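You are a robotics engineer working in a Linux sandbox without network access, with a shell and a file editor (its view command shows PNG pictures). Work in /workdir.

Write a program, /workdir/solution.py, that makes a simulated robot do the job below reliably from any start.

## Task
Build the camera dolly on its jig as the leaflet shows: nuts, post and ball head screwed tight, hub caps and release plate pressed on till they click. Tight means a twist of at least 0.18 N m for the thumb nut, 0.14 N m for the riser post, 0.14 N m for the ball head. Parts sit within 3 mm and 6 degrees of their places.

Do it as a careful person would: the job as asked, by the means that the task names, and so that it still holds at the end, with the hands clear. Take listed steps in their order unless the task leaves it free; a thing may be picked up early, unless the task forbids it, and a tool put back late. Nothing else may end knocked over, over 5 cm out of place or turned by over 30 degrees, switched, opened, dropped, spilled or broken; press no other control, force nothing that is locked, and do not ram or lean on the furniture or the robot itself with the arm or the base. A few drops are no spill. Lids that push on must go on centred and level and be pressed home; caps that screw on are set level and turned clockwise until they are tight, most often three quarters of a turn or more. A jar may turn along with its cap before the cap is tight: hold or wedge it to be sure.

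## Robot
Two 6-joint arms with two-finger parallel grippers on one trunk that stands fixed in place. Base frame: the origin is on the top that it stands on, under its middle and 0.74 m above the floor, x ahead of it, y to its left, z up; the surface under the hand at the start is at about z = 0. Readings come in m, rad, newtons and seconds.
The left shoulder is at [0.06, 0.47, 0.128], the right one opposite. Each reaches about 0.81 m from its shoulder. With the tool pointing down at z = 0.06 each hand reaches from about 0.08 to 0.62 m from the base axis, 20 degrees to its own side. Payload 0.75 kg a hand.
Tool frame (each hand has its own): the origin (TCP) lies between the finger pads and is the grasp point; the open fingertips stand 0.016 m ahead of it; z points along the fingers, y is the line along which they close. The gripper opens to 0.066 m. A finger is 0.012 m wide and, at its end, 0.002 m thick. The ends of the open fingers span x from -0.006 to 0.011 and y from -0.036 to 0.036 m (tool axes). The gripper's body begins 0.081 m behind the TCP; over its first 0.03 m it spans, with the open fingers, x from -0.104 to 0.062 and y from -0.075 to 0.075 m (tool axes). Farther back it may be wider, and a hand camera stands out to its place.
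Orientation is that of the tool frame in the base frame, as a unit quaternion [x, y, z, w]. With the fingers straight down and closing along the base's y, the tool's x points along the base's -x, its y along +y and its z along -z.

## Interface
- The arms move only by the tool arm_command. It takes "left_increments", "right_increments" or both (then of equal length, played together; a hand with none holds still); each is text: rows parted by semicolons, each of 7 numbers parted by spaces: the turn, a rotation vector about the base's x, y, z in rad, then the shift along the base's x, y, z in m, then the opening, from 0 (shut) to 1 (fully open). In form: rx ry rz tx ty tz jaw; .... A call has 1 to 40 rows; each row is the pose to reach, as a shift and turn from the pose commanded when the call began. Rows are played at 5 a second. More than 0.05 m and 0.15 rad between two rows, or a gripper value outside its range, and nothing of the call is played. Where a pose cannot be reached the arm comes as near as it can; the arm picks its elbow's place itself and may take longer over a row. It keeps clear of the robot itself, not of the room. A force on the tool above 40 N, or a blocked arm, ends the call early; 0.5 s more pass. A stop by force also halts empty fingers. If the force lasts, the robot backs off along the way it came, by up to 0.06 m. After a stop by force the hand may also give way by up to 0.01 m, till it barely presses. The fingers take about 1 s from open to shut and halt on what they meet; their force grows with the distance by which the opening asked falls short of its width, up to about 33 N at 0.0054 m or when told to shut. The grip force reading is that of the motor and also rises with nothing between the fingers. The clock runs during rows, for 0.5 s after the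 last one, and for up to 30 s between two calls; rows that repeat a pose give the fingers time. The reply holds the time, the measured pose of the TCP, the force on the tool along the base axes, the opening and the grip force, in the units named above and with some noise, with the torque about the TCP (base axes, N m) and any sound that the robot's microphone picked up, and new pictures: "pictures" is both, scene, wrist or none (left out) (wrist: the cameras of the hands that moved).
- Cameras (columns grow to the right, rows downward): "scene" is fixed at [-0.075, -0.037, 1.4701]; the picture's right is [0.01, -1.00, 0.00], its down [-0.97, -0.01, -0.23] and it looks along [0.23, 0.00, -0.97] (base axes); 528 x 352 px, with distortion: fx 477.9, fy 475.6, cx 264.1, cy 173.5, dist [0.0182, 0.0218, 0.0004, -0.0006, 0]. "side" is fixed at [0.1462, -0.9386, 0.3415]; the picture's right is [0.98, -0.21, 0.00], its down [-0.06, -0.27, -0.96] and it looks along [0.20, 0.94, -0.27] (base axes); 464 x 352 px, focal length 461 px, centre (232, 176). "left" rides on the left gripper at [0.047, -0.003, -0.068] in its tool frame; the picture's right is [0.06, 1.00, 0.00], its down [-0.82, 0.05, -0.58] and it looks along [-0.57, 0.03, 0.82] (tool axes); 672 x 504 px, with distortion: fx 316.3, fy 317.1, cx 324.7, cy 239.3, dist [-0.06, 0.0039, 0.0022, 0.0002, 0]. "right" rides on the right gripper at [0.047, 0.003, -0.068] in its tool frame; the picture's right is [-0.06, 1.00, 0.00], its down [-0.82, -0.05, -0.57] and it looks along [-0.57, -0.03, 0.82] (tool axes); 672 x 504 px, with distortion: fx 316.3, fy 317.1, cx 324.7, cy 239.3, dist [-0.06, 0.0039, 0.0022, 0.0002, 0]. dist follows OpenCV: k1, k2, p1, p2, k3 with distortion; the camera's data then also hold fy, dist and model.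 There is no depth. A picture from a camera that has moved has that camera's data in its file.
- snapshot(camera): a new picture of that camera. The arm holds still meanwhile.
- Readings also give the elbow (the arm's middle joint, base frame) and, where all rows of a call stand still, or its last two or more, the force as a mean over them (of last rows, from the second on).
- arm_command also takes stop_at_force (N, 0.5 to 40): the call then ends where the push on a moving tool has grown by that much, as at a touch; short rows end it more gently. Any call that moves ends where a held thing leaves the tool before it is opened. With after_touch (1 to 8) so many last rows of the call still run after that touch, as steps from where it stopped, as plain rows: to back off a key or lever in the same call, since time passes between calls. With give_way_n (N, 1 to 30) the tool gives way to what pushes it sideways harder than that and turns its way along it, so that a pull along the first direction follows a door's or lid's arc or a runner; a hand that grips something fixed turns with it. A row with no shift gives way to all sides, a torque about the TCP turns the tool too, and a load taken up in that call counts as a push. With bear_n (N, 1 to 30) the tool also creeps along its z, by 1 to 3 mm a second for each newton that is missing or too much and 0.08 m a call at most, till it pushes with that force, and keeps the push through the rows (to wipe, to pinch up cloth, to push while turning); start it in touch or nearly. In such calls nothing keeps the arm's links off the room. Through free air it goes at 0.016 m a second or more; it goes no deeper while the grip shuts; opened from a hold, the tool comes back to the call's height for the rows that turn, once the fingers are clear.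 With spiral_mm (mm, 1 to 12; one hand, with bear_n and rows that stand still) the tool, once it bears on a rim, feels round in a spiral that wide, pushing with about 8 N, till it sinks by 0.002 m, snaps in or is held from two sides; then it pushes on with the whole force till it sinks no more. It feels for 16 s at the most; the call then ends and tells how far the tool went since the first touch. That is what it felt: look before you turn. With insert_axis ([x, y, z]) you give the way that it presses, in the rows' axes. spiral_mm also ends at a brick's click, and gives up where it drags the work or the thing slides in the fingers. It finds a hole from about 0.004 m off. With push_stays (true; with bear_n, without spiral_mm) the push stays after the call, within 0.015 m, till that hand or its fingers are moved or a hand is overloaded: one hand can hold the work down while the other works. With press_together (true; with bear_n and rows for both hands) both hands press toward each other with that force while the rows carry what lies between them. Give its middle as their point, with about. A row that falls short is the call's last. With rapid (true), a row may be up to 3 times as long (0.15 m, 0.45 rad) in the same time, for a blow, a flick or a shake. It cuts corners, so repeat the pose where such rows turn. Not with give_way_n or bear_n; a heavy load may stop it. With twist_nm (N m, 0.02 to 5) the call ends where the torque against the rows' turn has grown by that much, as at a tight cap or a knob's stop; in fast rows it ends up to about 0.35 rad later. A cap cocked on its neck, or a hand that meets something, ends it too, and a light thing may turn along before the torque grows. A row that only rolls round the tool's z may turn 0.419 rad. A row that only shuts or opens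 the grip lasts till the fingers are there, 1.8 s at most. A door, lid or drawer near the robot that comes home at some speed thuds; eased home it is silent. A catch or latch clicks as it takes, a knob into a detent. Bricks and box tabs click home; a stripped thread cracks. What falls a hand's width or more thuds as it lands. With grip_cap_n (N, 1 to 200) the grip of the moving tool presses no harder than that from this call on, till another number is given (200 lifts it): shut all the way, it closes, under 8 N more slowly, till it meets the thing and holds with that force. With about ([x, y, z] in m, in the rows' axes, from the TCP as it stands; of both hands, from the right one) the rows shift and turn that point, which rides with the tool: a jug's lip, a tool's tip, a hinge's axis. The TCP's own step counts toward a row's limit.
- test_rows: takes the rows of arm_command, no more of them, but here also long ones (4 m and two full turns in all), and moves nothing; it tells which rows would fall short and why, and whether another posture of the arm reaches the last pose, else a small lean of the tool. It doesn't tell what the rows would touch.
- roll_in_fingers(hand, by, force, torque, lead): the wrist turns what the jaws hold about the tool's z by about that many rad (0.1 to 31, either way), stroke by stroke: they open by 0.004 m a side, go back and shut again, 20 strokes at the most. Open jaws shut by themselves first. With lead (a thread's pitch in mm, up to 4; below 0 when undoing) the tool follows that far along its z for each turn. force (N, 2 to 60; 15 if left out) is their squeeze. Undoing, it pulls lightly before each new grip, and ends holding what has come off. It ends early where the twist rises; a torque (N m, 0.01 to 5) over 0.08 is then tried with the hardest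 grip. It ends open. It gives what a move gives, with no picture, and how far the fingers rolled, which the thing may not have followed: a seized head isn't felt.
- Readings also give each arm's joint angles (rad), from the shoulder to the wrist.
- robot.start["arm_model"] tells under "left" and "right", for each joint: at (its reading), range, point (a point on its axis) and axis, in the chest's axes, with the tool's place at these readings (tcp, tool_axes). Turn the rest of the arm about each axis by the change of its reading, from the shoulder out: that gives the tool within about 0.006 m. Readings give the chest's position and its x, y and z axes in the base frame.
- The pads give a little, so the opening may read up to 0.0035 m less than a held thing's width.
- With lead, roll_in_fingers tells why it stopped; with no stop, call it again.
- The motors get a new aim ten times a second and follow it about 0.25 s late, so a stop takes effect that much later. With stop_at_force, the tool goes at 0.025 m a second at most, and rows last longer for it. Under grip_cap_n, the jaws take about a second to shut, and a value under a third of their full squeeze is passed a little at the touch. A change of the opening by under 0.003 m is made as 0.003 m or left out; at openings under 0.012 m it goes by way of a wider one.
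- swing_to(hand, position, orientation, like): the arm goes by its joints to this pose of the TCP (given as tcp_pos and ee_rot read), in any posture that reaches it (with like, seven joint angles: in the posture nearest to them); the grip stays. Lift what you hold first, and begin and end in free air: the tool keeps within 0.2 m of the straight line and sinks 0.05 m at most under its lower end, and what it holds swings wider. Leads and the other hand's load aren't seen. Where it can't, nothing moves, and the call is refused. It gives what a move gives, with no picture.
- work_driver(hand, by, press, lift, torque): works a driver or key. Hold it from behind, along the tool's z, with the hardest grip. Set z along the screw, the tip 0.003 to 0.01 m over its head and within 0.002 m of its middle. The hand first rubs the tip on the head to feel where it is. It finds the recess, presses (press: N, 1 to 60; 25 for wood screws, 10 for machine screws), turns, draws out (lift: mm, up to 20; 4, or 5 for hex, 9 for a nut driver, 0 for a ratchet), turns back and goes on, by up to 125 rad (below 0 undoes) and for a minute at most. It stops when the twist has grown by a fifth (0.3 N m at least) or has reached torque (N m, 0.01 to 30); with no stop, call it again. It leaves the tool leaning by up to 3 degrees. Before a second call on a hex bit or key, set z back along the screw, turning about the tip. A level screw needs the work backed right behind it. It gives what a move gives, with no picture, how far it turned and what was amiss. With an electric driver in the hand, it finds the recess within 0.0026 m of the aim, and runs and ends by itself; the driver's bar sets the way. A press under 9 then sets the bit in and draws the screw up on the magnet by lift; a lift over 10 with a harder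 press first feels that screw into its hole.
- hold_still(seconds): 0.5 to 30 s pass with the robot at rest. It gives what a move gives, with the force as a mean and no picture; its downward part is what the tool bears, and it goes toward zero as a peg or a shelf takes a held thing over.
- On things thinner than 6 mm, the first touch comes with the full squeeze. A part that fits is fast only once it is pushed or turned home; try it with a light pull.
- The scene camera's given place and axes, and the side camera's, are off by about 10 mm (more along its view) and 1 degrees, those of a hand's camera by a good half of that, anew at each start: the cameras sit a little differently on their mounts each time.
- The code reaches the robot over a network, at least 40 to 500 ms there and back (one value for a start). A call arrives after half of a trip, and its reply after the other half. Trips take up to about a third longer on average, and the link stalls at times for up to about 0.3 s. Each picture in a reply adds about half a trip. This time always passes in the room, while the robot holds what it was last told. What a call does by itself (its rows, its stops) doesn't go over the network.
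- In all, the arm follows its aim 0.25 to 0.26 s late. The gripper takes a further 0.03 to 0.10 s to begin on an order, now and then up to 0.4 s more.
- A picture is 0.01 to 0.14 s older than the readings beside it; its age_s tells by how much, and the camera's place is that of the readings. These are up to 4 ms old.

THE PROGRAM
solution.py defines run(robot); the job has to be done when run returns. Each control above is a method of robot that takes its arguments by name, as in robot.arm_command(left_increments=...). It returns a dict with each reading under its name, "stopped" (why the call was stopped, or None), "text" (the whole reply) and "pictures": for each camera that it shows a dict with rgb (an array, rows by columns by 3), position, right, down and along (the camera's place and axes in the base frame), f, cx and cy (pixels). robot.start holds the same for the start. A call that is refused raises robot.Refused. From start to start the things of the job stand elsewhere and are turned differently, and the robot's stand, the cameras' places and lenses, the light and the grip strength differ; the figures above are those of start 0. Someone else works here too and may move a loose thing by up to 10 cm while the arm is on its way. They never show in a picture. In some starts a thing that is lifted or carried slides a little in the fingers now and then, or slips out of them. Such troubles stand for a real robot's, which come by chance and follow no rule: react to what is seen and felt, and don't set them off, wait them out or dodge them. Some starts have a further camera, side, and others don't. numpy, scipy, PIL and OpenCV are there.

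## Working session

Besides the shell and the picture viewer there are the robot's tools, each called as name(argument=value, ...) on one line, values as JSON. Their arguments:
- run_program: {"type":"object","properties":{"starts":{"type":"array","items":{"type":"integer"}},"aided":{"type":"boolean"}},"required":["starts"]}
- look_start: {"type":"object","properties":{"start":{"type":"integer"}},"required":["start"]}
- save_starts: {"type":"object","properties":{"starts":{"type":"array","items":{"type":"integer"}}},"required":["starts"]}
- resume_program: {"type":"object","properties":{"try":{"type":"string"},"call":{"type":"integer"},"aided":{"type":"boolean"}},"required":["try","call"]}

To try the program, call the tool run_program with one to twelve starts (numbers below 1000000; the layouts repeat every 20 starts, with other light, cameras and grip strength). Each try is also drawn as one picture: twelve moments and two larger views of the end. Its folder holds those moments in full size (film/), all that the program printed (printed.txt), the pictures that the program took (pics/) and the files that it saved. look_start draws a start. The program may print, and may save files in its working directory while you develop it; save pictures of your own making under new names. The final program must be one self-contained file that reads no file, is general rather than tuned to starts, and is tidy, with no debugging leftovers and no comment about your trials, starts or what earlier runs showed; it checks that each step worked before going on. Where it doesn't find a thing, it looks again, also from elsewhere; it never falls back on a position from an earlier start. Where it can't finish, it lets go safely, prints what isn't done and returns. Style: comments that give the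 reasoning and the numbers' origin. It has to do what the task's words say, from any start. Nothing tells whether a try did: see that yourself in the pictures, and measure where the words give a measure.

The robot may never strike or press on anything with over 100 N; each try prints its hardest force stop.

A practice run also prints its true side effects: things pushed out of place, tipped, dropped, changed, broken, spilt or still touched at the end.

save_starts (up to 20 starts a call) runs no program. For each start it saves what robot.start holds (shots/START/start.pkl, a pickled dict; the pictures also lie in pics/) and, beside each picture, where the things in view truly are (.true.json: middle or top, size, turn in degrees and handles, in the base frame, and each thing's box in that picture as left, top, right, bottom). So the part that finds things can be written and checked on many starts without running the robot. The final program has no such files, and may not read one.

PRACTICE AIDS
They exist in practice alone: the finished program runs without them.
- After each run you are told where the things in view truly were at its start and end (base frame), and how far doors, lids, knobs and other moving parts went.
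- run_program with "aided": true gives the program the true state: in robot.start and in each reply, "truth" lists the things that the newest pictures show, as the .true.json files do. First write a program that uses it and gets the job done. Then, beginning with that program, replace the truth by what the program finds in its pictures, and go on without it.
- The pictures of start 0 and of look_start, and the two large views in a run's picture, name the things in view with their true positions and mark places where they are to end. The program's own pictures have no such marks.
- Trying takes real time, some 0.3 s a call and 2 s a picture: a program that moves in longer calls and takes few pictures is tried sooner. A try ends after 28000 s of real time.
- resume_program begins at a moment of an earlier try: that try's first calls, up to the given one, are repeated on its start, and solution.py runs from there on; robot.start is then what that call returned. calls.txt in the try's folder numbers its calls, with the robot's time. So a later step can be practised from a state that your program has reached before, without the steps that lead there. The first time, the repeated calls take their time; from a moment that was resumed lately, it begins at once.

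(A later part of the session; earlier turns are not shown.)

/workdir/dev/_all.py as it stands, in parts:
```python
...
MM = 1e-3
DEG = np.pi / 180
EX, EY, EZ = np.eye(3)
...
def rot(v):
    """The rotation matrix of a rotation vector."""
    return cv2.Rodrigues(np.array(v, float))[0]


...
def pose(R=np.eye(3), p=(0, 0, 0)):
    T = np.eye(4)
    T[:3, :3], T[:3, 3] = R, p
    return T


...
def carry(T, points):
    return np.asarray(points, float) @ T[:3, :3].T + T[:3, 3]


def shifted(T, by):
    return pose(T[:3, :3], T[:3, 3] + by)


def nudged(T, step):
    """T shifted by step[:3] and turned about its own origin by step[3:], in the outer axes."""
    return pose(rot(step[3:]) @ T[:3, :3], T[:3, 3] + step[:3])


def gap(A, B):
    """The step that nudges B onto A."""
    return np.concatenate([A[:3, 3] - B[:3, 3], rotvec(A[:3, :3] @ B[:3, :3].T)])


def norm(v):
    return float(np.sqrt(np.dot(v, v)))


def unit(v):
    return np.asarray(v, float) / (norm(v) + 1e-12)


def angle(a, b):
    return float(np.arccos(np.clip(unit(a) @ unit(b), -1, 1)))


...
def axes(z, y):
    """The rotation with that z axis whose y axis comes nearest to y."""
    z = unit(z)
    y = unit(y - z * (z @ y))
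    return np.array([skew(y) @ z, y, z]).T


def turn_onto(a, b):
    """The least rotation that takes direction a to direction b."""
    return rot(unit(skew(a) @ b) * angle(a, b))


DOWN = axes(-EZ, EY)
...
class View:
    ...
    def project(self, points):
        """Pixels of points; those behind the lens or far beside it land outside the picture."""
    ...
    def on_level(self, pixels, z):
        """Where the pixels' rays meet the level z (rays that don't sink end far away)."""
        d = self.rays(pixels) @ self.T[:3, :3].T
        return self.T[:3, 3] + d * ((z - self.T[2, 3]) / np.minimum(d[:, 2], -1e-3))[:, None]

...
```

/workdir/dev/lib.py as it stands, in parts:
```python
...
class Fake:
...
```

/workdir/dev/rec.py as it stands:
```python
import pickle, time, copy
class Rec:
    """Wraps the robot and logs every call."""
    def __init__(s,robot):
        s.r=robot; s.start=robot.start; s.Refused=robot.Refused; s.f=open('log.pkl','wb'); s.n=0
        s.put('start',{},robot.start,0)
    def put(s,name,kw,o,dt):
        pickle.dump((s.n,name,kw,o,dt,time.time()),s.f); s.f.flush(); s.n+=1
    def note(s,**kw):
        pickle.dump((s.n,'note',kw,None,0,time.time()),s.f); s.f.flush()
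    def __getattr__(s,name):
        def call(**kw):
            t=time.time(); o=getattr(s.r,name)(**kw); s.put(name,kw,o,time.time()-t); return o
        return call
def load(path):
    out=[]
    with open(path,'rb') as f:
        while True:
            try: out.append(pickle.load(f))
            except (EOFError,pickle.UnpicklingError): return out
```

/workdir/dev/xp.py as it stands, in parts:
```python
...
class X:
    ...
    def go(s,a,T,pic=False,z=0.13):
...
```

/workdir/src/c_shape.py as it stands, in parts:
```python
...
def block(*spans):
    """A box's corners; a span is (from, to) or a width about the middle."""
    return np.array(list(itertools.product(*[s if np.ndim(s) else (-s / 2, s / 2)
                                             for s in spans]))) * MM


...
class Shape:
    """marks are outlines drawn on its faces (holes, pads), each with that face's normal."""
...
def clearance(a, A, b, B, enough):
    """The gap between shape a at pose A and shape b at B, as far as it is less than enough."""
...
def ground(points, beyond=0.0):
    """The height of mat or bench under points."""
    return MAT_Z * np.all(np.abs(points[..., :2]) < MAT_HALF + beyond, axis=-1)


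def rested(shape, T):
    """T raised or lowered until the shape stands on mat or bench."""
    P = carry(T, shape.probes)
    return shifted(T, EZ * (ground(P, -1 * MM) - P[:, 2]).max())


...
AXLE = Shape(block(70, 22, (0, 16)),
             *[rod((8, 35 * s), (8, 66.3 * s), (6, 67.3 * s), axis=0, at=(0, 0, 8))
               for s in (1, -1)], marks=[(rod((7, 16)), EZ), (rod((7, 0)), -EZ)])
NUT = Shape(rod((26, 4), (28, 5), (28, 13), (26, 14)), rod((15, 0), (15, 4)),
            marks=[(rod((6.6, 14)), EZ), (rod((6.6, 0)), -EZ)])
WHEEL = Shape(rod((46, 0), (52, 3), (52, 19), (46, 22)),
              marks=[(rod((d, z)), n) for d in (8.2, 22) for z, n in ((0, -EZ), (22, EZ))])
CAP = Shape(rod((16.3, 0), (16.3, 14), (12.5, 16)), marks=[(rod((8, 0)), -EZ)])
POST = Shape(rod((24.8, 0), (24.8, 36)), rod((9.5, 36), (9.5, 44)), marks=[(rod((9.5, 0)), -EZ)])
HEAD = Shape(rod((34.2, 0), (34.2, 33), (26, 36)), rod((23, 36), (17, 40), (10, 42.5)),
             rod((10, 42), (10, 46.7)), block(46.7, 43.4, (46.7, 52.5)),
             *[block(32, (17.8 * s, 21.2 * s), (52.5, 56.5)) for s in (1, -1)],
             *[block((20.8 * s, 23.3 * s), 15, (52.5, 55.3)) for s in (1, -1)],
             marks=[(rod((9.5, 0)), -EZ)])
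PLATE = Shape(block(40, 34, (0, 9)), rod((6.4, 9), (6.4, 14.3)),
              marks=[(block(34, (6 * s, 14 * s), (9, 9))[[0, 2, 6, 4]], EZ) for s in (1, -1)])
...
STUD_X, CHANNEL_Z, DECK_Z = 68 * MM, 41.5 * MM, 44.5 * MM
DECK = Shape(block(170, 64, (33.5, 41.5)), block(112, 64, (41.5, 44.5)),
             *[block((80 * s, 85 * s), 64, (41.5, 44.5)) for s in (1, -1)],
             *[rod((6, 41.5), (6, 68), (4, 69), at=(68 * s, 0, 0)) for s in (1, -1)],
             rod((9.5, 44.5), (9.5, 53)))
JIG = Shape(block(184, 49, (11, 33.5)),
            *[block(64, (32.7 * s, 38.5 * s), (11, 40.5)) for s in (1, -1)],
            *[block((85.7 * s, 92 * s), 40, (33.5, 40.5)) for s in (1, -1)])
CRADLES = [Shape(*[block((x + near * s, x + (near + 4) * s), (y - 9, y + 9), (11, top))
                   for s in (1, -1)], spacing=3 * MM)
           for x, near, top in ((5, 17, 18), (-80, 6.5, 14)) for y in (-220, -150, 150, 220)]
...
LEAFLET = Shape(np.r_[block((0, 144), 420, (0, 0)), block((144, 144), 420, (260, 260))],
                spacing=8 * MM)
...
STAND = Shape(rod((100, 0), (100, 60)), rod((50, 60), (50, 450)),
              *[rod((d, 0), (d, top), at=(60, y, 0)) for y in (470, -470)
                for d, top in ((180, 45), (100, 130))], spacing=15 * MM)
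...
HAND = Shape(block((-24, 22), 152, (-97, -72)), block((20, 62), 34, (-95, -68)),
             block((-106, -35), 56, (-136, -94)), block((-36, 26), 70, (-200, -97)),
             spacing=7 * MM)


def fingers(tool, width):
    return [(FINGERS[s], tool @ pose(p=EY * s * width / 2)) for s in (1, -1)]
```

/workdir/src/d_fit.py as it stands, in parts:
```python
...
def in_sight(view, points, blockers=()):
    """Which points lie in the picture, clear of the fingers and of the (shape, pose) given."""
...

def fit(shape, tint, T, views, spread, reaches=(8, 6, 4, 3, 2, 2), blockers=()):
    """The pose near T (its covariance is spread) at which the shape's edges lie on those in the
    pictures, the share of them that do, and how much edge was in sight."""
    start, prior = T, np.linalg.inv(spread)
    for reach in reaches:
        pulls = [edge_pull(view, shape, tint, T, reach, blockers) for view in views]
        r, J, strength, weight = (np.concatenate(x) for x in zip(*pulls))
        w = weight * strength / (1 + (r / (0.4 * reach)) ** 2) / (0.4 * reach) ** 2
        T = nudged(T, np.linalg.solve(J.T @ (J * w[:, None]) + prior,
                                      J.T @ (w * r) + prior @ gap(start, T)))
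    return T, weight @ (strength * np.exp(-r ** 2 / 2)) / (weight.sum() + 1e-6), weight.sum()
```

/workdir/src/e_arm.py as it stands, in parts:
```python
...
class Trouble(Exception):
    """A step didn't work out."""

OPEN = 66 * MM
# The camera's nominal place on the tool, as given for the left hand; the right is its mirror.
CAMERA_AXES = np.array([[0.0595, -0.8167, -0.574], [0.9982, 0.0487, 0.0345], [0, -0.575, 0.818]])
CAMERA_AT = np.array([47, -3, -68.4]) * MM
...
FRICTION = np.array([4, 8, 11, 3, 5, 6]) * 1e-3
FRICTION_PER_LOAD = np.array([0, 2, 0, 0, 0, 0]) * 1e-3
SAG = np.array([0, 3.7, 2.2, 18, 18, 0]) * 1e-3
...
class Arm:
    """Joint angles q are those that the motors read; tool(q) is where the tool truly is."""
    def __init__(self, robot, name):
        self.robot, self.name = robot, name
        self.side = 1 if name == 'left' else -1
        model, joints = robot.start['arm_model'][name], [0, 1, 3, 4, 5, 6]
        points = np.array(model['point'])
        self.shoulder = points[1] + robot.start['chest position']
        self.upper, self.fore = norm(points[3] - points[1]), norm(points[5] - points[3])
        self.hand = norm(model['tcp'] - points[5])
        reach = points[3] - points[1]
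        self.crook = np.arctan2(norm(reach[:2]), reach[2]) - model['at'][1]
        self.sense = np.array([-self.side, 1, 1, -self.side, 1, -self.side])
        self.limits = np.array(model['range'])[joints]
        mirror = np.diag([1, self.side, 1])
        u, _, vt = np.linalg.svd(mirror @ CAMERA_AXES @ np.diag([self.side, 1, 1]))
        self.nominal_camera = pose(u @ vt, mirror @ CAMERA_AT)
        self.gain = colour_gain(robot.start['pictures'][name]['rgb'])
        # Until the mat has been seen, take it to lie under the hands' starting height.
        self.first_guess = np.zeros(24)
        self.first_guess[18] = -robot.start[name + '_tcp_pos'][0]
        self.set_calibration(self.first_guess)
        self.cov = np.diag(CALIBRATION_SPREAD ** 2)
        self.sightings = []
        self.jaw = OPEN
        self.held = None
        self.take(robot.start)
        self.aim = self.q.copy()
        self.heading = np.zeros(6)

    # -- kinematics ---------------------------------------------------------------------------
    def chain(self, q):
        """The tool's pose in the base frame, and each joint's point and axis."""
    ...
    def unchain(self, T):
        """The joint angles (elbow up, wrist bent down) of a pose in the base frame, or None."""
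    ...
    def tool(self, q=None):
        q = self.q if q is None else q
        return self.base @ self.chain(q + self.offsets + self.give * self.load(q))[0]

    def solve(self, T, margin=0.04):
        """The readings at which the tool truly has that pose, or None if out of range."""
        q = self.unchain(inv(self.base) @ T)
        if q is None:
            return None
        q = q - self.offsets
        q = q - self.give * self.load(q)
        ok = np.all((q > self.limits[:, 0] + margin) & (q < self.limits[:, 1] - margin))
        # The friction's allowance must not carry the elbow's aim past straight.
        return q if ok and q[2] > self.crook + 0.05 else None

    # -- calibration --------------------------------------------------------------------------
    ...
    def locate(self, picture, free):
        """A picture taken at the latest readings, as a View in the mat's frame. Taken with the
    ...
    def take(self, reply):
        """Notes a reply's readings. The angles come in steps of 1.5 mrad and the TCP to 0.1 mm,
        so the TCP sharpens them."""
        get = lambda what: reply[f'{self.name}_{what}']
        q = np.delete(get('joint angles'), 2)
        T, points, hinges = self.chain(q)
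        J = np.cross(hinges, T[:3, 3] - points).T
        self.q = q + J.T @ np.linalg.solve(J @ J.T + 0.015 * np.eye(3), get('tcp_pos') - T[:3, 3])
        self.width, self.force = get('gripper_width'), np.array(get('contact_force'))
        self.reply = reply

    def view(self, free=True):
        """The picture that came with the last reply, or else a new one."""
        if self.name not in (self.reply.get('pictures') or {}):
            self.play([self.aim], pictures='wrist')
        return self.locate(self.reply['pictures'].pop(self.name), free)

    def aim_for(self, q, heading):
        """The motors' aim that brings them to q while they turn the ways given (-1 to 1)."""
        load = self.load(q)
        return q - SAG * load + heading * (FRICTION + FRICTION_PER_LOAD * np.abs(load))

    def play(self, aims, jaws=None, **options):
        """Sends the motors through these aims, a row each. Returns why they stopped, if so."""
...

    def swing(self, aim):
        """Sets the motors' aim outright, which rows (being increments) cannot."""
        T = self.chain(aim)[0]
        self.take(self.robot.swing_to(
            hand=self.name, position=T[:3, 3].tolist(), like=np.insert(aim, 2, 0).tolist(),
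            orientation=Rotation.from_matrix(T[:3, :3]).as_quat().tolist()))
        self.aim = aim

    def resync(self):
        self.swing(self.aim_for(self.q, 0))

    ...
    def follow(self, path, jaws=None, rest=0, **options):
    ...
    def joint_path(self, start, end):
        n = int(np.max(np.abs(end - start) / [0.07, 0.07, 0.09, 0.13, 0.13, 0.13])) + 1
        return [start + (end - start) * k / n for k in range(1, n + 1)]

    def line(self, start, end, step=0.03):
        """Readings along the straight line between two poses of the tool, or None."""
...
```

```bash
cd /workdir; grep -n "pick\|G=" runs/008_start0/solution.py runs/007_start0/solution.py | head; cat >> src/d_fit.py <<'E'


def spread(across, height, tilt, yaw):
    """A pose's covariance, from its standard deviations in mm and degrees."""
    return np.diag(np.r_[np.array([across, across, height]) * MM,
                         np.array([tilt, tilt, yaw]) * DEG] ** 2)


# Tints tell from 0 to 1 how like a part's colour each pixel is. They go by the logarithms of
# red over green and blue over green, which light and shade change little: the mat has about
# (-0.2, -0.3), metal and black things (0.07, -0.15), the bench (0.7, -0.4 to -1.5).

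def hues(rgb):
    r, g, b = np.moveaxis(np.asarray(rgb, np.float32) + 4, -1, 0)
    return np.log(r / g), np.log(b / g), g


def above(x, limit, width):
    return np.clip(0.5 + (x - limit) / width, 0, 1)


def silver(rgb):
    a, b, level = hues(rgb)
    return above(a, -0.05, 0.08) * above(-a, -0.27, 0.1) * above(b, -0.42, 0.1) * above(level, 42, 20)


def black(rgb):
    a, b, level = hues(rgb)
    return above(a, -0.07, 0.1) * above(-a, -0.33, 0.15) * above(-level, -100, 30)


def red(rgb):
    a, b, level = hues(rgb)
    return above(a + 1.5 * b, 0.15, 0.2) * above(a, 0.35, 0.1) * above(a + np.log(level), 4, 0.3)


def orange(rgb):
    a, b, level = hues(rgb)
    return above(a, 0.35, 0.15) * above(-b, 0.5, 0.15) * above(level, 35, 15)


def blue(rgb):
    """The plate is blue with tan pads."""
    a, b, level = hues(rgb)
    tan = above(a, 0.12, 0.08) * above(-a, -0.48, 0.08) * above(level, 60, 20)
    return np.maximum(above(b - a, 0.06, 0.1) * above(b, -0.02, 0.1), 0.5 * tan)


def silhouette(view, things, size=None, corner=0, scale=1):
    """A mask of what those (shape, pose) cover in the picture, or in a scaled patch of it."""
    mask = np.zeros(size or view.rgb.shape[:2], np.uint8)
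    for shape, T in things:
        pixels = np.int32((view.project(carry(T, shape.corners)) - corner) * scale * 16)
        for solid in np.split(pixels, np.cumsum([len(s) for s in shape.solids[:-1]], dtype=int)):
            cv2.fillConvexPoly(mask, cv2.convexHull(solid), 1, shift=4)
    return mask


def grown(mask, by):
    return cv2.dilate(mask, np.ones((2 * by + 1, 2 * by + 1), np.uint8))


def agreement(view, evidence, shape, T):
    """How much of a shape's silhouette speaks for it, less the like colour just outside it; and
    how much of the silhouette tells either way. Both are in pixels."""
    inside = silhouette(view, [(shape, T)])
    x, y, w, h = cv2.boundingRect(inside)
    patch = np.s_[max(y - 8, 0):y + h + 8, max(x - 8, 0):x + w + 8]
    inside, evidence = inside[patch], evidence[patch]
    rim = grown(inside, 2 + max(w, h) // 30) - grown(inside, 1)
    pro, told = np.maximum(evidence, 0), np.abs(evidence)
    return (pro * inside).sum() - (pro * rim).sum(), (told * inside).sum()
E
sed -i 's/def fit(shape, tint, T, views, spread, reaches/def fit(shape, tint, T, views, cov, reaches/; s/(its covariance is spread)/(its covariance is cov)/; s/start, prior = T, np.linalg.inv(spread)/start, prior = T, np.linalg.inv(cov)/' src/d_fit.py
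cat > src/f_kind.py <<'E'


# ---------------------------------------------------------------------------------------------
# The kinds of part: how they can lie and how they can be held
# ---------------------------------------------------------------------------------------------

STEEPEST = 58 * DEG     # tilted further, the hand meets the bench before the fingers meet a part


class Grasp:
    """The tool's pose T on a part: the pads' point pad (mm, tool frame) comes to at (mm, part
    frame), the fingers close along y and are pitched about it (degrees) from straight behind."""

    def __init__(self, at, y, pitch, width, pad=(3, 0, 11), cost=0.0, mounts=False, behind=EZ):
        R = axes(rot(y * pitch * DEG) @ -behind, y)
        self.T = pose(R, (at - R @ pad) * MM)
        self.width, self.cost, self.mounts = width * MM, cost, mounts
        self.moves = 0 if mounts else np.inf      # how many regrasps it is from one that mounts


class Kind:
    """turns map the shape onto itself, and twins nearly do. rests are the directions in the
    part that point up where it can be set down; others are those in which it may be found."""

    def __init__(self, name, shape, tint, turns, grasps, rests, others=(), twins=()):
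        self.name, self.shape, self.tint = name, shape, tint
        self.round = len(turns) > 4
        self.turns, self.twins = ([pose(R, shape.middle - R @ shape.middle) for R in rotations]
                                  for rotations in (turns, twins))
        self.grasps = [g for g in grasps if all(
            clearance(shape, np.eye(4), *finger, MM) > 0
            for finger in fingers(g.T, g.width + 3 * MM))]
        self.rests = [unit(up) for up in rests]
        self.ups = self.rests + [unit(up) for up in others]
        for moves in range(3):
            for up in self.rests:
                usable = [g for g in self.grasps if angle(-g.T[:3, 2], up) < 50 * DEG]
                if any(g.moves == moves for g in usable):
                    for g in usable:
                        g.moves = min(g.moves, moves + 1)

    def lying(self, up, count):
        """Orientations with that direction up, all round the compass."""
        R = turn_onto(up, EZ) if up[2] > -0.999 else rot(EY * np.pi)
        count = 1 if self.round and abs(up[2]) > 0.999 else count
        return [rot(EZ * 2 * np.pi * k / count) @ R for k in range(count)]

    def levelled(self, T):
        """A round part's pose, spun so that its y axis is level."""
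        if not self.round or abs(T[2, 2]) > 0.999:
            return T
        return pose(axes(T[:3, 2], np.cross(EZ, T[:3, 2])), T[:3, 3])


def leaning(degrees, towards=EX):
    return EZ * np.cos(degrees * DEG) + towards * np.sin(degrees * DEG)


SPINS = [rot(EZ * k * 15 * DEG) for k in range(24)]
HALF_TURNS = [rot(axis * np.pi) for axis in (0 * EZ, EZ, EY, EX)]
PITCHES = range(-180, 180, 15)
ON_AXIS = (0, 0, 10)    # what is to be screwed is held on the axis that the wrist rolls about

# An axle that lies on its side is rolled past its tipping point (36 degrees) and let go.
AXLES = Kind('axle', AXLE, silver, HALF_TURNS,
             [Grasp((x, 0, 10.5), EY, pitch, 22, cost=abs(x) / 40, mounts=abs(pitch) < 20)
              for x in (0, 14, -14, 27, -27) for pitch in (0, 15, -15, 35, -35)]
             + [Grasp((x, 5, 8), EZ, 0, 16, cost=abs(x) / 40, behind=EY) for x in (0, 20, -20)]
             + [Grasp((x, 0, 8), EY, 0, 8, pad=(3, 0, 13), cost=2) for x in (46, -46)],
             [EZ, leaning(44, EY), leaning(136, EY)], [EY])
NUTS = Kind('thumb nut', NUT, red, SPINS,
            [Grasp((0, 0, 10), EY, 0, 28, ON_AXIS, mounts=True)]
            + [Grasp((0, 0, 9.5), EY, pitch, 28, (3, 0, 12)) for pitch in PITCHES],
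            [EZ, EX, -EX], [leaning(a) for a in (25, 50, 130, 155, 180)], HALF_TURNS[2:3])
# Wheels and caps go on with the hand leaning outward and its camera over the pin.
WHEELS = Kind('wheel', WHEEL, orange, SPINS + [R @ HALF_TURNS[2] for R in SPINS],
              [Grasp((0, 0, 11), EY, pitch, 52, (3, 0, 8), mounts=-80 < pitch < -40)
               for pitch in range(-90, 90, 15)], [EZ, EX, -EX])
CAPS = Kind('hub cap', CAP, black, SPINS,
            [Grasp((0, 0, 8), EY, pitch, 16.3, (3.5, 0, 12.5), mounts=-80 < pitch < -40)
             for pitch in PITCHES], [EZ, EX, -EX], [-EZ], HALF_TURNS[2:3])
POSTS = Kind('riser post', POST, silver, SPINS,
             [Grasp((0, 0, 25), EY, 0, 24.8, ON_AXIS, mounts=True)]
             + [Grasp((0, 0, 21), EY, pitch, 24.8, (3, 0, 10)) for pitch in PITCHES],
             [EZ, EX, -EX], [], HALF_TURNS[2:3])
# The ball head lies on its base's rim and its clamp's edge, 78 degrees from upright.
HEADS = Kind('ball head', HEAD, black, HALF_TURNS[:2],
             [Grasp((0, 0, 50), y, 0, width, ON_AXIS, mounts=True)
              for y, width in ((EY, 43.4), (EX, 46.7))]
             + [Grasp((0, 0, 50), y, pitch, width, (3, 0, 9), cost=1.5)
                for y, width in ((EY, 43.4), (EX, 46.7)) for pitch in PITCHES]
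             + [Grasp((0, 0, 20), R[:, 0], pitch * s, 34.2, (3, 0, 10))
                for R in SPINS[:12] for pitch in (42, 50, 65, 80, 130) for s in (1, -1)],
             [EZ] + [leaning(78, way) for way in (EX, EY, -EX, -EY)],
             [-EZ, leaning(68, unit(EX + EY)), leaning(68, unit(EX - EY))], [rot(EZ * 90 * DEG)])
# The plate goes on held by its ends, where the clamp's stops are lower than its rails.
PLATES = Kind('release plate', PLATE, blue, HALF_TURNS[:2],
              [Grasp((0, 0, 7), EX, 0, 40, (3, 0, 12.6), mounts=True)]
              + [Grasp((0, 0, 7), y, pitch, width, (3, 0, 14))
                 for y, width in ((EY, 34), (EX, 40)) for pitch in PITCHES],
              [EZ, EX, EY, -EX, -EY], [leaning(162), leaning(162, EY)], [rot(EZ * 90 * DEG)])
COUNTS = {AXLES: 2, NUTS: 2, WHEELS: 4, CAPS: 4, POSTS: 1, HEADS: 1, PLATES: 1}


class Part:
    def __init__(self, kind, T):
        self.kind, self.shape, self.T, self.mounted = kind, kind.shape, T, False

    @property
    def middle(self):
        return carry(self.T, self.shape.middle)
E
cat > src/g_scene.py <<'E'


# ---------------------------------------------------------------------------------------------
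# The scene: what is where, and the ways through it
# ---------------------------------------------------------------------------------------------

# Hand poses (x, y, z in mm and yaw in degrees; mirrored for the right hand) from which the
# cameras, looking straight down, show every spot of the mat and round it at least twice.
SURVEY = [(-10, 100, 190, 180), (70, 90, 220, 180), (80, 330, 200, -90), (10, 370, 220, -120),
          (-50, 300, 190, 0), (-20, 290, 200, 120)]
WORK_AREA = np.array([0.30, 0.56])
AMPLE = 25 * MM     # room kept on the way: fast moves cut their corners by a centimetre or more


class Scene:
    def __init__(self, robot):
        self.arms = [Arm(robot, 'left'), Arm(robot, 'right')]
        self.parts, self.deck, self.leaflet = [], np.eye(4), pose(p=[0.17, 0, 0])

    def other(self, arm):
        return self.arms[arm is self.arms[0]]

    def loose(self, kind):
        return [part for part in self.parts if part.kind is kind and not part.mounted]

    # -- room to move -------------------------------------------------------------------------

    def fixtures(self):
        return [(shape, np.eye(4)) for shape in (JIG, *CRADLES)] + [(DECK, self.deck)]

    def obstacles(self, arm, but=None):
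        other = self.other(arm)
        return [*self.fixtures(), (LEAFLET, self.leaflet), (STAND, arm.base),
                *other.body(other.q, other.width),
                *[(part.shape, part.T) for part in self.parts if part is not but]]

    def room(self, movers, things, enough):
        """The movers' least gap to the ground and the things, as far as it is under enough.
        The bulk of hand and arm is known less well than the fingers, and is given 6 mm more."""
        centres = np.array([carry(T, shape.middle) for shape, T in things])
        radii = np.array([shape.radius for shape, _ in things])
        for shape, T in movers:
            more = 6 * MM if shape in (HAND, FOREARM) else 0
            P = carry(T, shape.probes)
            enough = min(enough, (P[:, 2] - ground(P, MM)).min() - more)
            apart = np.linalg.norm(centres - carry(T, shape.middle), axis=1) - radii - shape.radius
            for k in np.flatnonzero(apart < enough + more):
                if enough > 0:
                    enough = clearance(shape, T, *things[k], enough + more) - more
        return enough

    def travel(self, arm, T, **options):
        """Takes the tool to T by the lowest way that has ample room."""
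        goal, start = arm.solve(T), arm.tool()
        if goal is None:
            raise Trouble('a pose is out of reach')
        things, width = self.obstacles(arm, arm.held), max(arm.width, arm.jaw)

        def room_at(q):
            load = [(arm.held.shape, arm.tool(q) @ arm.grip)] if arm.held else []
            return self.room(arm.body(q, width) + load, things, AMPLE)

        ends, ways = [(start[:3, 3], room_at(arm.q)), (T[:3, 3], room_at(goal))], []
        for height in (0, 0.09, 0.12, 0.15, 0.18, 0.21, 0.25, 0.29):
            stops = [arm.solve(arm.drawn_in(shifted(end, EZ * (height - end[2, 3]))), 0)
                     for end in (start, T) if end[2, 3] < height - 0.01]
            stops = [arm.q] + [q for q in stops if q is not None] + [goal]
            path = [q for a, b in zip(stops, stops[1:]) for q in arm.joint_path(a, b)]
            # Near its ends, the way can't have much more room than they have.
            lack = max(min(AMPLE, *[room + norm(arm.tool(q)[:3, 3] - p) / 3 for p, room in ends])
                       - room_at(q) for q in path)
            ways.append((lack, height, path))
            if lack < 3 * MM:
                break
        lack, _, path = min(ways)
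        if lack > 18 * MM:
            raise Trouble('there is no clear way')
        arm.expect(arm.follow(path, **options))

    def park(self, arm):
        """Puts an idle arm out of the other's way."""
        T = arm.tool()
        if T[1, 3] * arm.side < 0.27 or T[2, 3] < 0.12:
            R = turn_onto(T[:3, 2], -EZ) @ T[:3, :3]
            R = R if arm.solve(pose(R, [0, 0.33 * arm.side, 0.17])) is not None else DOWN
            self.travel(arm, pose(R, [0, 0.33 * arm.side, 0.17]))

    # -- looking ------------------------------------------------------------------------------

    def picture(self, arm, free=True):
        view, other = arm.view(free), self.other(arm)
        view.robot = [*other.body(other.q, other.width), (STAND, arm.base)]
        return view

    def evidence(self, view, tint, but=None):
        """For each pixel, from -1 to 1, whether it shows something unknown of that tint."""
        like = [*fingers(view.tool, view.width), (LEAFLET, self.leaflet)]
        unlike = []
        (like if tint is black else unlike).extend([*view.robot, (DECK, self.deck)])
        (like if tint is orange else unlike).extend(self.fixtures()[:-1])
        for part in self.parts:
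            if part is not but:
                (like if part.kind.tint is tint else unlike).append((part.shape, part.T))
        e = 2 * tint(view.smooth) - 1
        e = np.where(silhouette(view, unlike), np.maximum(e, 0), e)
        return np.where(grown(silhouette(view, like), 2), 0, e).astype(np.float32)

    def blockers(self, point, but=None):
        things = [*self.fixtures(), *[(p.shape, p.T) for p in self.parts if p is not but]]
        return [(shape, T) for shape, T in things if shape not in CRADLES
                and norm(carry(T, shape.middle) - point) < shape.radius + 0.05]

    def match(self, kind, T, seen, cov, blockers, reaches=(8, 6, 4, 3, 2, 2)):
        """Fits a part to views and their evidence. Returns a score from 0 to 1 and the pose."""
        T, edges, length = fit(kind.shape, kind.tint, T, [v for v, _ in seen], cov, reaches,
                               blockers)
        pro, told = np.sum([agreement(*pair, kind.shape, T) for pair in seen], axis=0)
        return np.sqrt(edges * length / (length + 5) * max(pro, 0) / (told + 20)), T

    def guesses(self, kind, view, evidence, pixel, raised):
        """The likeliest ways in which a part could lie at a pixel, by its silhouette."""
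        shape = kind.shape

        def lying_at(pixel, R):
            T = pose(R, EZ * 0.02 - R @ shape.middle)
            for _ in range(2):
                height = carry(T, shape.middle)[2]
                T = pose(R, view.on_level([pixel], height)[0] - R @ shape.middle)
                T = shifted(T, EZ * (DECK_Z - carry(T, shape.corners)[:, 2].min())) \
                    if raised else rested(shape, T)
            return T

        distance = norm(view.on_level([pixel], 0.02)[0] - view.T[:3, 3])
        scale = 20 / (shape.radius * view.f / distance)     # the part spans about 40 pixels
        patch = cv2.warpAffine(cv2.GaussianBlur(evidence, (0, 0), 0.4 / scale),
                               np.c_[np.eye(2) * scale, 44 - pixel * scale], (89, 89))
        found = []
        for R in [R for up in kind.ups for R in kind.lying(up, 24 if kind is AXLES else 16)]:
            inside = silhouette(view, [(shape, lying_at(pixel, R))], (61, 61),
                                pixel - 30 / scale, scale)
            stencil = np.float32(1.5 * inside - 0.5 * grown(inside, 3))
            _, score, _, at = cv2.minMaxLoc(cv2.matchTemplate(patch, stencil, cv2.TM_CCORR))
            found.append((score / (np.abs(stencil).sum() + 1), R, (np.array(at) - 14) / scale))
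        found.sort(key=lambda f: -f[0])
        return [lying_at(pixel + shift, R) for score, R, shift in found[:8] if score > 0.3]

    def seated(self, kind, T, seen, blockers):
        """A fit made exact by the ground, if the part stands on it in one of its usual ways."""
        for up in kind.ups:
            for turn in kind.turns:
                flat = T @ turn
                now = flat[:3, :3] @ up
                if angle(now, EZ) < 7 * DEG and np.abs(up).max() > 0.999:
                    flat = pose(turn_onto(now, EZ) @ flat[:3, :3])
                    flat[:3, 3] = carry(T, kind.shape.middle) - flat[:3, :3] @ kind.shape.middle
                    down, under = rested(kind.shape, flat), carry(flat, kind.shape.solids[0])
                    if abs(down[2, 3] - flat[2, 3]) < 4 * MM and np.ptp(ground(under)) == 0:
                        return self.match(kind, down, seen, spread(3, 0.1, 0.2, 4), blockers)[1]
        down = rested(kind.shape, T)
        if abs(down[2, 3] - T[2, 3]) < 3 * MM:
            return self.match(kind, down, seen, spread(3, 0.4, 3, 4), blockers)[1]
        return T

    def spot(self, kind, views):
        """Looks for the parts of a kind that aren't known, and notes those that it finds."""
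        wanted = COUNTS[kind] - sum(part.kind is kind for part in self.parts)
        seen = [(view, self.evidence(view, kind.tint)) for view in views] if wanted else []
        blobs, found = [], []
        for view, evidence in seen:
            mask = cv2.morphologyEx(np.uint8(evidence > 0), cv2.MORPH_OPEN, np.ones((3, 3)))
            mask = cv2.morphologyEx(mask, cv2.MORPH_CLOSE, np.ones((5, 5)))
            _, _, stats, centres = cv2.connectedComponentsWithStats(mask)
            for area, pixel in zip(stats[1:, 4], centres[1:]):
                p = view.on_level([pixel], 0.02)[0]
                distance, size = norm(p - view.T[:3, 3]), np.sort(kind.shape.high - kind.shape.low)
                share = area / (view.f / distance) ** 2 / (0.65 * size[1] * size[2])
                if np.all(np.abs(p[:2]) < WORK_AREA) and distance < 0.42 and 0.2 < share < 4:
                    blobs.append((distance + 0.2 * abs(np.log(share)), p, view, evidence, pixel))
        tried = []
        for _, p, view, evidence, pixel in sorted(blobs, key=lambda blob: blob[0]):
            near = lambda q: norm((p - q)[:2]) < 0.8 * kind.shape.radius
            if sum(map(near, tried)) > 2 or any(near(part.middle) and score > 0.7
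                                                for score, part in found):
                continue
            tried.append(p)
            guesses = self.guesses(kind, view, evidence, pixel, False)
            if np.all(np.abs(view.on_level([pixel], 0.055)[0, :2]) < [0.1, 0.05]):
                guesses += self.guesses(kind, view, evidence, pixel, True)
            pairs = sorted((pair for pair in seen if in_sight(pair[0], p[None])[0]),
                           key=lambda pair: norm(pair[0].T[:3, 3] - p))[:3] or [(view, evidence)]
            blockers = self.blockers(p)
            fits = [self.match(kind, T, pairs, spread(5, 4, 10, 10), blockers) for T in guesses]
            if fits:
                score, T = max(fits, key=lambda f: f[0])
                found.append((score, Part(kind, self.seated(kind, T, pairs, blockers))))
        for score, part in sorted(found, key=lambda f: -f[0]):
            if wanted and score > 0.5 and all(
                    norm(part.middle - known.middle) > 0.8 * kind.shape.radius
                    for known in self.loose(kind)):
                self.parts.append(part)
                wanted -= 1
        return found

    def find_leaflet(self, views):
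        """Fits the card's foot, then its ends, to where paper begins in the pictures."""
        papers = [silver(view.smooth) for view in views]

        def step(T, inner, outer):
            total = 0
            for view, paper in zip(views, papers):
                pixels = view.project(carry(T, np.array([inner, outer])))
                ok = np.all((pixels > 0) & (pixels < np.array(paper.shape[::-1]) - 1), (0, 2))
                x, y = pixels[:, ok].astype(int).T
                total += (paper[y, x] @ [1, -1]).sum()
            return total

        up, foot = leaning(29), np.outer(np.linspace(-0.15, 0.15, 40), EY)
        T = max((pose(rot(EZ * yaw * DEG), EX * x) for yaw in range(-9, 10)
                 for x in np.arange(0.14, 0.26, 0.003)),
                key=lambda T: step(T, foot + up * 0.004, foot - EX * 0.003))
        side = np.outer(np.linspace(0.005, 0.12, 30), up)
        inner, outer = (np.r_[side + EY * y, side - EY * y] for y in (0.206, 0.214))
        self.leaflet = max((T @ pose(p=EY * y) for y in np.arange(-0.15, 0.15, 0.003)),
                           key=lambda T: step(T, inner, outer))

    def tour(self, arms):
        """Pictures of the whole work area, which also calibrate the arms."""
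        views = []
        for arm in arms:
            self.park(self.other(arm))
            for x, y, z, yaw in SURVEY:
                R = rot(EZ * yaw * arm.side * DEG) @ rot(EY * 30 * DEG) @ DOWN
                self.travel(arm, arm.drawn_in(pose(R, np.array([x, y * arm.side, z]) * MM)),
                            rest=1, pictures='wrist')
                views.append(self.picture(arm))
        return views
E
python - <<'E'
p='/workdir/src/e_arm.py'; s=open(p).read()
s=s.replace('''        self.held = None
''','''        self.held = self.grip = None        # the part in the fingers, and its pose in the tool
''')
s=s.replace('''        self.heading = np.zeros(6)
''','')
s=s.replace('''        # The friction's allowance must not carry the elbow's aim past straight.
        return q if ok and q[2] > self.crook + 0.05 else None
''','''        # A straight elbow or wrist would leave the motors' way in doubt.
        return q if ok and q[2] > self.crook + 0.1 and q[4] > 0.25 else None

    def overreach(self, T):
        """The level shift that the wrist would need for the elbow to keep a bend of 0.3 rad."""
        W = T[:3, 3] - T[:3, 2] * self.hand - carry(self.base, self.shoulder)
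        span = np.sqrt(max(((self.upper + self.fore) * np.cos(0.15)) ** 2 - W[2] ** 2, 0))
        return unit(W * [1, 1, 0]) * min(span - norm(W[:2]), 0)

    def drawn_in(self, T):
        return shifted(T, self.overreach(T))

    def leaned(self, T, pivot, most=6 * DEG):
        """T leaned about a point as far as the arm's reach calls for, within bounds."""
        lever = T[:3, 3] - T[:3, 2] * self.hand - pivot
        turn = np.cross(lever, self.overreach(T)) / (lever @ lever)
        R = rot(unit(turn) * min(norm(turn), most))
        return pose(R, pivot - R @ pivot) @ T

    def body(self, q, width):
        """The shapes and poses of fingers, hand and forearm."""
        T, points, _ = self.chain(q + self.offsets + self.give * self.load(q))
        forearm = pose(turn_onto(EZ, points[3] - points[2]), points[2])
        return [*fingers(self.base @ T, width), (HAND, self.base @ T),
                (FOREARM, self.base @ forearm)]
''')
s=s.replace('''    def swing(self, aim):''','''    def expect(self, stop):
        if stop:
            raise Trouble(f'the {self.name} arm was stopped: {stop}')

    def swing(self, aim):''')
open(p,'w').write(s)
p='/workdir/src/c_shape.py'; s=open(p).read()
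s=s.replace('''             spacing=7 * MM)
''','''             spacing=7 * MM)
FOREARM = Shape(block(70, 70, (0, 310)), spacing=10 * MM)
''')
open(p,'w').write(s)
E
cd dev; time python -c "
from lib import *
for k in COUNTS: print(k.name,len(k.grasps),[g.moves for g in k.grasps][:60])
g=WHEELS.grasps[2]; print(g.mounts,g.T)
"
```

```text
runs/008_start0/solution.py:5:    P=pose(rot(EZ*90*DEG),[-STUD_X,0.0002,0.069]); G=x.G['right']
runs/008_start0/solution.py:15:    G=pose(axes(-EZ,EY),[0,0,0.020]); T=pose(np.eye(3),[-0.127,0.231,0.011])
runs/008_start0/solution.py:16:    x.pick(L,NUT,T,pose(rot(-EZ*60*DEG))@G,0.042,'nut'); G=x.G['left']
runs/007_start0/solution.py:9:    G=pose(axes(-EZ,EY),[0.003,0,0.021]); T=pose(rot(EZ*48*DEG),[0.118,-0.225,0.011])
runs/007_start0/solution.py:10:    x.pick(R,AXLE,T,G,0.036,'axle')
axle 30 [0, 0, 0, 1, 1, 0, 0, 0, 1, 1, 0, 0, 0, 1, 1, 0, 0, 0, 1, 1, 0, 0, 0, 1, 1, 1, 1, 1, 1, 1]
thumb nut 25 [0, inf, inf, inf, 2, 2, 2, 2, 2, 2, 1, 1, 1, 1, 1, 1, 1, 2, 2, 2, 2, 2, 2, inf, inf]
wheel 12 [1, 0, 0, 0, 1, 1, 1, 1, 1, 1, 2, 2]
hub cap 24 [inf, inf, inf, 1, 1, 1, 1, 0, 0, 0, 1, 1, 1, 1, 1, 1, 2, 2, 2, 2, 2, 2, inf, inf]
riser post 25 [0, inf, inf, inf, 2, 2, 2, 2, 2, 2, 1, 1, 1, 1, 1, 1, 1, 2, 2, 2, 2, 2, 2, inf, inf]
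ball head 122 [0, 0, inf, inf, inf, inf, 2, 2, 2, 2, 2, 1, 1, 1, 1, 1, 1, 1, 2, 2, 2, 2, 2, inf, inf, inf, inf, inf, inf, inf, 2, 2, 2, 2, 2, 1, 1, 1, 1, 1, 1, 1, 2, 2, 2, 2, 2, inf, inf, inf, 2, 2, 2, inf, inf, 2, 2, 2, 2, inf]
release plate 49 [0, inf, inf, inf, 2, 2, 2, 2, 2, 2, 1, 1, 1, 1, 1, 1, 1, 2, 2, 2, 2, 2, 2, inf, inf, inf, inf, inf, 2, 2, 2, 2, 2, 2, 1, 1, 1, 1, 1, 1, 1, 2, 2, 2, 2, 2, 2, inf, inf]
True [[-0.50  0.00  0.87 -0.01]
 [ 0.00  1.00  0.00  0.00]
 [-0.87  0.00 -0.50  0.02]
 [ 0.00  0.00  0.00  1.00]]
real	0m0.874s
user	0m0.930s
sys	0m0.077s
```

```bash
cd /workdir; python - <<'E'
p='/workdir/src/e_arm.py'; s=open(p).read()
s=s.replace('''        self.aim = self.q.copy()
''','''        self.aim, self.bias = self.q.copy(), np.zeros(6)
''')
s=s.replace('''        return q - SAG * load + heading * (FRICTION + FRICTION_PER_LOAD * np.abs(load))
''','''        friction = FRICTION + FRICTION_PER_LOAD * np.abs(load)
        return q + self.bias - SAG * load + heading * friction
''')
s+='''
    def arrive(self, T, onward, tolerance=0.5 * MM, **options):
        """Brings the tool to T exactly, ready to go onward. Small corrections stick in the
        joints' friction; but a short run-up ends the same way twice, so it is done again with
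        the aim moved by what the readings missed."""
        q, before = self.solve(T, 0), self.solve(shifted(T, -onward * 8 * MM), 0)
        if q is None:
            raise Trouble('a pose is out of reach')
        step = np.ones(6) * 1e-6 if before is None else q - before
        heading = np.sign(step)
        run_up = heading * np.maximum(np.abs(step), 0.005)
        for _ in range(4):
            self.expect(self.follow([q - run_up]))
            aims = [self.aim_for(q - run_up * k / 3, heading) for k in (2, 1, 0)]
            self.expect(self.play(aims, **options))
            self.bias = self.bias + np.clip(q - self.q, -0.01, 0.01) * 0.9
            miss = carry(self.tool(), PAD) - carry(T, PAD)
            trace('arrive', miss * 1e3, (self.q - q) * 1e3)
            if norm(miss - 0.5 * onward * (miss @ onward)) < tolerance:
                break
'''
s=s.replace('''OPEN = 66 * MM
''','''OPEN = 66 * MM
PAD = np.array([0, 0, 12]) * MM
''')
open(p,'w').write(s)
p='/workdir/src/g_scene.py'; s=open(p).read()
s=s.replace('''        arm.expect(arm.follow(path, **options))''','''        arm.bias = np.zeros(6)
        arm.expect(arm.follow(path, **options))''')
open(p,'w').write(s)
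p='/workdir/dev/lib.py'; s=open(p).read()
s+='''
_tf=[None,None]
def trace(*a):
    if _tf[0] is None: return
    r=_tf[1]; print('[%d %.0f]'%(r.n-1,r.t),*a,file=_tf[0]); _tf[0].flush()
def begin(robot):
    r=Rec(robot); _tf[:]=open('trace.txt','w'),r; return r
'''
open(p,'w').write(s)
p='/workdir/dev/rec.py'; s=open(p).read()
s=s.replace("s.f.flush(); s.n+=1","s.f.flush(); s.n+=1; s.t=o.get('t',0)")
open(p,'w').write(s)
E
cat > solution.py <<'E'
import sys; sys.path.insert(0,'/workdir/dev')
from lib import *
def run(robot):
    robot=begin(robot); s=Scene(robot)
    views=[s.picture(a) for a in s.arms]
    for a in s.arms: a.resync()
    views+=s.tour(s.arms); trace([v.on_grid for v in views])
    for a in s.arms[::-1]:
        s.park(s.other(a))
        for p,d,R in (([-0.068,0,0.10],-EZ,DOWN),([0.068,0,0.10],-EZ,rot(EZ*2)@DOWN),([0.068,a.side*0.09,0.075],-a.side*EY,axes(leaning(150,-a.side*EY),-a.side*EX))):
            T=pose(R,p); T=a.leaned(T,T[:3,3]); H=a.drawn_in(shifted(T,-d*0.02))
            if a.solve(T) is None: trace('no'); continue
            s.travel(a,H,pictures='wrist'); s.picture(a); trace(a.name,p,a.q)
            a.arrive(T,d,0.3*MM); E=shifted(T,d*0.008); a.follow(a.line(T,E,0.003)); trace('   on',gap(a.tool(),E)*1e3)
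E
cat > dev/sim.py <<'E'
"""kinematic stand-in for the robot, to catch errors before a real try"""
from lib import *
class Dry:
    class Refused(Exception): pass
    def __init__(s,n):
        s.start=pickle.load(open(f'/workdir/shots/{n}/start.pkl','rb')); s.o=dict(s.start); s.a={h:Arm(Fake(s.start),h) for h in ('left','right')}
        s.T={h:a.chain(a.q)[0] for h,a in s.a.items()}
    def out(s,h,T,pic):
        a=s.a[h]; q=a.unchain(T); q=q+SAG*a.load(q); s.T[h]=T; s.o=dict(s.o); s.o[h+'_joint angles']=np.insert(q,2,0); s.o[h+'_tcp_pos']=a.chain(q)[0][:3,3]
        p=dict(s.start['pictures'][h]); p['rgb']=p['rgb']*0+50; s.o['pictures']={h:p} if pic else {}; return s.o
    def swing_to(s,hand,position,orientation,like): s.o['t']+=0.9; return s.out(hand,pose(Rotation.from_quat(orientation).as_matrix(),position),False)
    def arm_command(s,**k):
        h='left' if 'left_increments' in k else 'right'; R=np.array([[float(x) for x in r.split()] for r in k[h+'_increments'].split(';')])
        d=np.diff(np.r_[np.zeros((1,7)),R],axis=0); assert np.linalg.norm(d[:,3:6],axis=1).max()<0.05; s.o['t']+=0.2*len(R)+0.5
        return s.out(h,nudged(s.T[h],np.r_[R[-1,3:6],R[-1,:3]]),k.get('pictures')=='wrist')
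E
mkdir -p /tmp/dry; cd /tmp/dry; time python - <<'E'
import sys; sys.path[:0]=['/workdir','/workdir/dev']
import solution, sim
for n in (0,2,12,17):
    solution.run(sim.Dry(n)); print(open('trace.txt').read()[-200:])
E
```

```text
Traceback (most recent call last):
  File "<stdin>", line 4, in <module>
  File "/workdir/solution.py", line 6, in run
    for a in s.arms: a.resync()
                     ~~~~~~~~^^
  File "/workdir/dev/_all.py", line 783, in resync
    self.swing(self.aim_for(self.q, 0))
    ~~~~~~~~~~^^^^^^^^^^^^^^^^^^^^^^^^^
  File "/workdir/dev/_all.py", line 777, in swing
    self.take(self.robot.swing_to(
              ~~~~~~~~~~~~~~~~~~~^
  File "/workdir/dev/rec.py", line 13, in call
    t=time.time(); o=getattr(s.r,name)(**kw); s.put(name,kw,o,time.time()-t); return o
                     ~~~~~~~~~~~~~~~~~^^^^^^
  File "/workdir/dev/sim.py", line 11, in swing_to
    def swing_to(s,hand,position,orientation,like): s.o['t']+=0.9; return s.out(hand,pose(Rotation.from_quat(orientation).as_matrix(),position),False)
                                                                          ~~~~~^^^^^^^^^^^^^^^^^^^^^^^^^^^^^^^^^^^^^^^^^^^^^^^^^^^^^^^^^^^^^^^^^^^^^^^
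  File "/workdir/dev/sim.py", line 10, in out
    p=dict(s.start['pictures'][h]); p['rgb']=p['rgb']*0+50; s.o['pictures']={h:p} if pic else {}; return s.o
           ~~~~~~~~~~~~~~~~~~~^^^
KeyError: 'left'

real	0m1.499s
user	0m1.531s
sys	0m0.181s
```

```bash
cd /workdir; python - <<'E'
p='/workdir/src/e_arm.py'; s=open(p).read()
s=s.replace('''        self.reply = reply
''','''        self.reply, self.fresh = reply, (reply.get('pictures') or {}).get(self.name)
''')
s=s.replace('''        if self.name not in (self.reply.get('pictures') or {}):
            self.play([self.aim], pictures='wrist')
        return self.locate(self.reply['pictures'].pop(self.name), free)
''','''        if self.fresh is None:
            self.play([self.aim], pictures='wrist')
        picture, self.fresh = self.fresh, None
        return self.locate(picture, free)
''')
open(p,'w').write(s)
E
cd /tmp/dry; time python - <<'E'
import sys; sys.path[:0]=['/workdir','/workdir/dev']
import solution, sim
for n in (0,2,12,17):
    solution.run(sim.Dry(n)); print(open('trace.txt').read()[-100:])
E
```

```text
0 -0.06] [ 0.00  0.14 -0.01 -0.01  0.02  0.00]
[78 149]    on [-0.83  0.24 -0.21  1.46  3.72 -2.09]

2 -0.20] [ 0.00  0.37 -0.00 -0.01  0.06  0.01]
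[68 135]    on [-0.01  0.01 -0.12  0.14  0.17 -0.01]

1 -0.15] [ 0.00  0.29 -0.01 -0.01  0.05  0.01]
[67 132]    on [ 0.44 -0.14 -0.02 -0.75 -1.78  1.13]

2 -0.22] [ 0.00  0.38 -0.01 -0.01  0.06  0.01]
[67 128]    on [-0.01  0.01 -0.14  0.18  0.17 -0.01]

real	0m7.978s
user	0m7.768s
sys	0m0.637s
```

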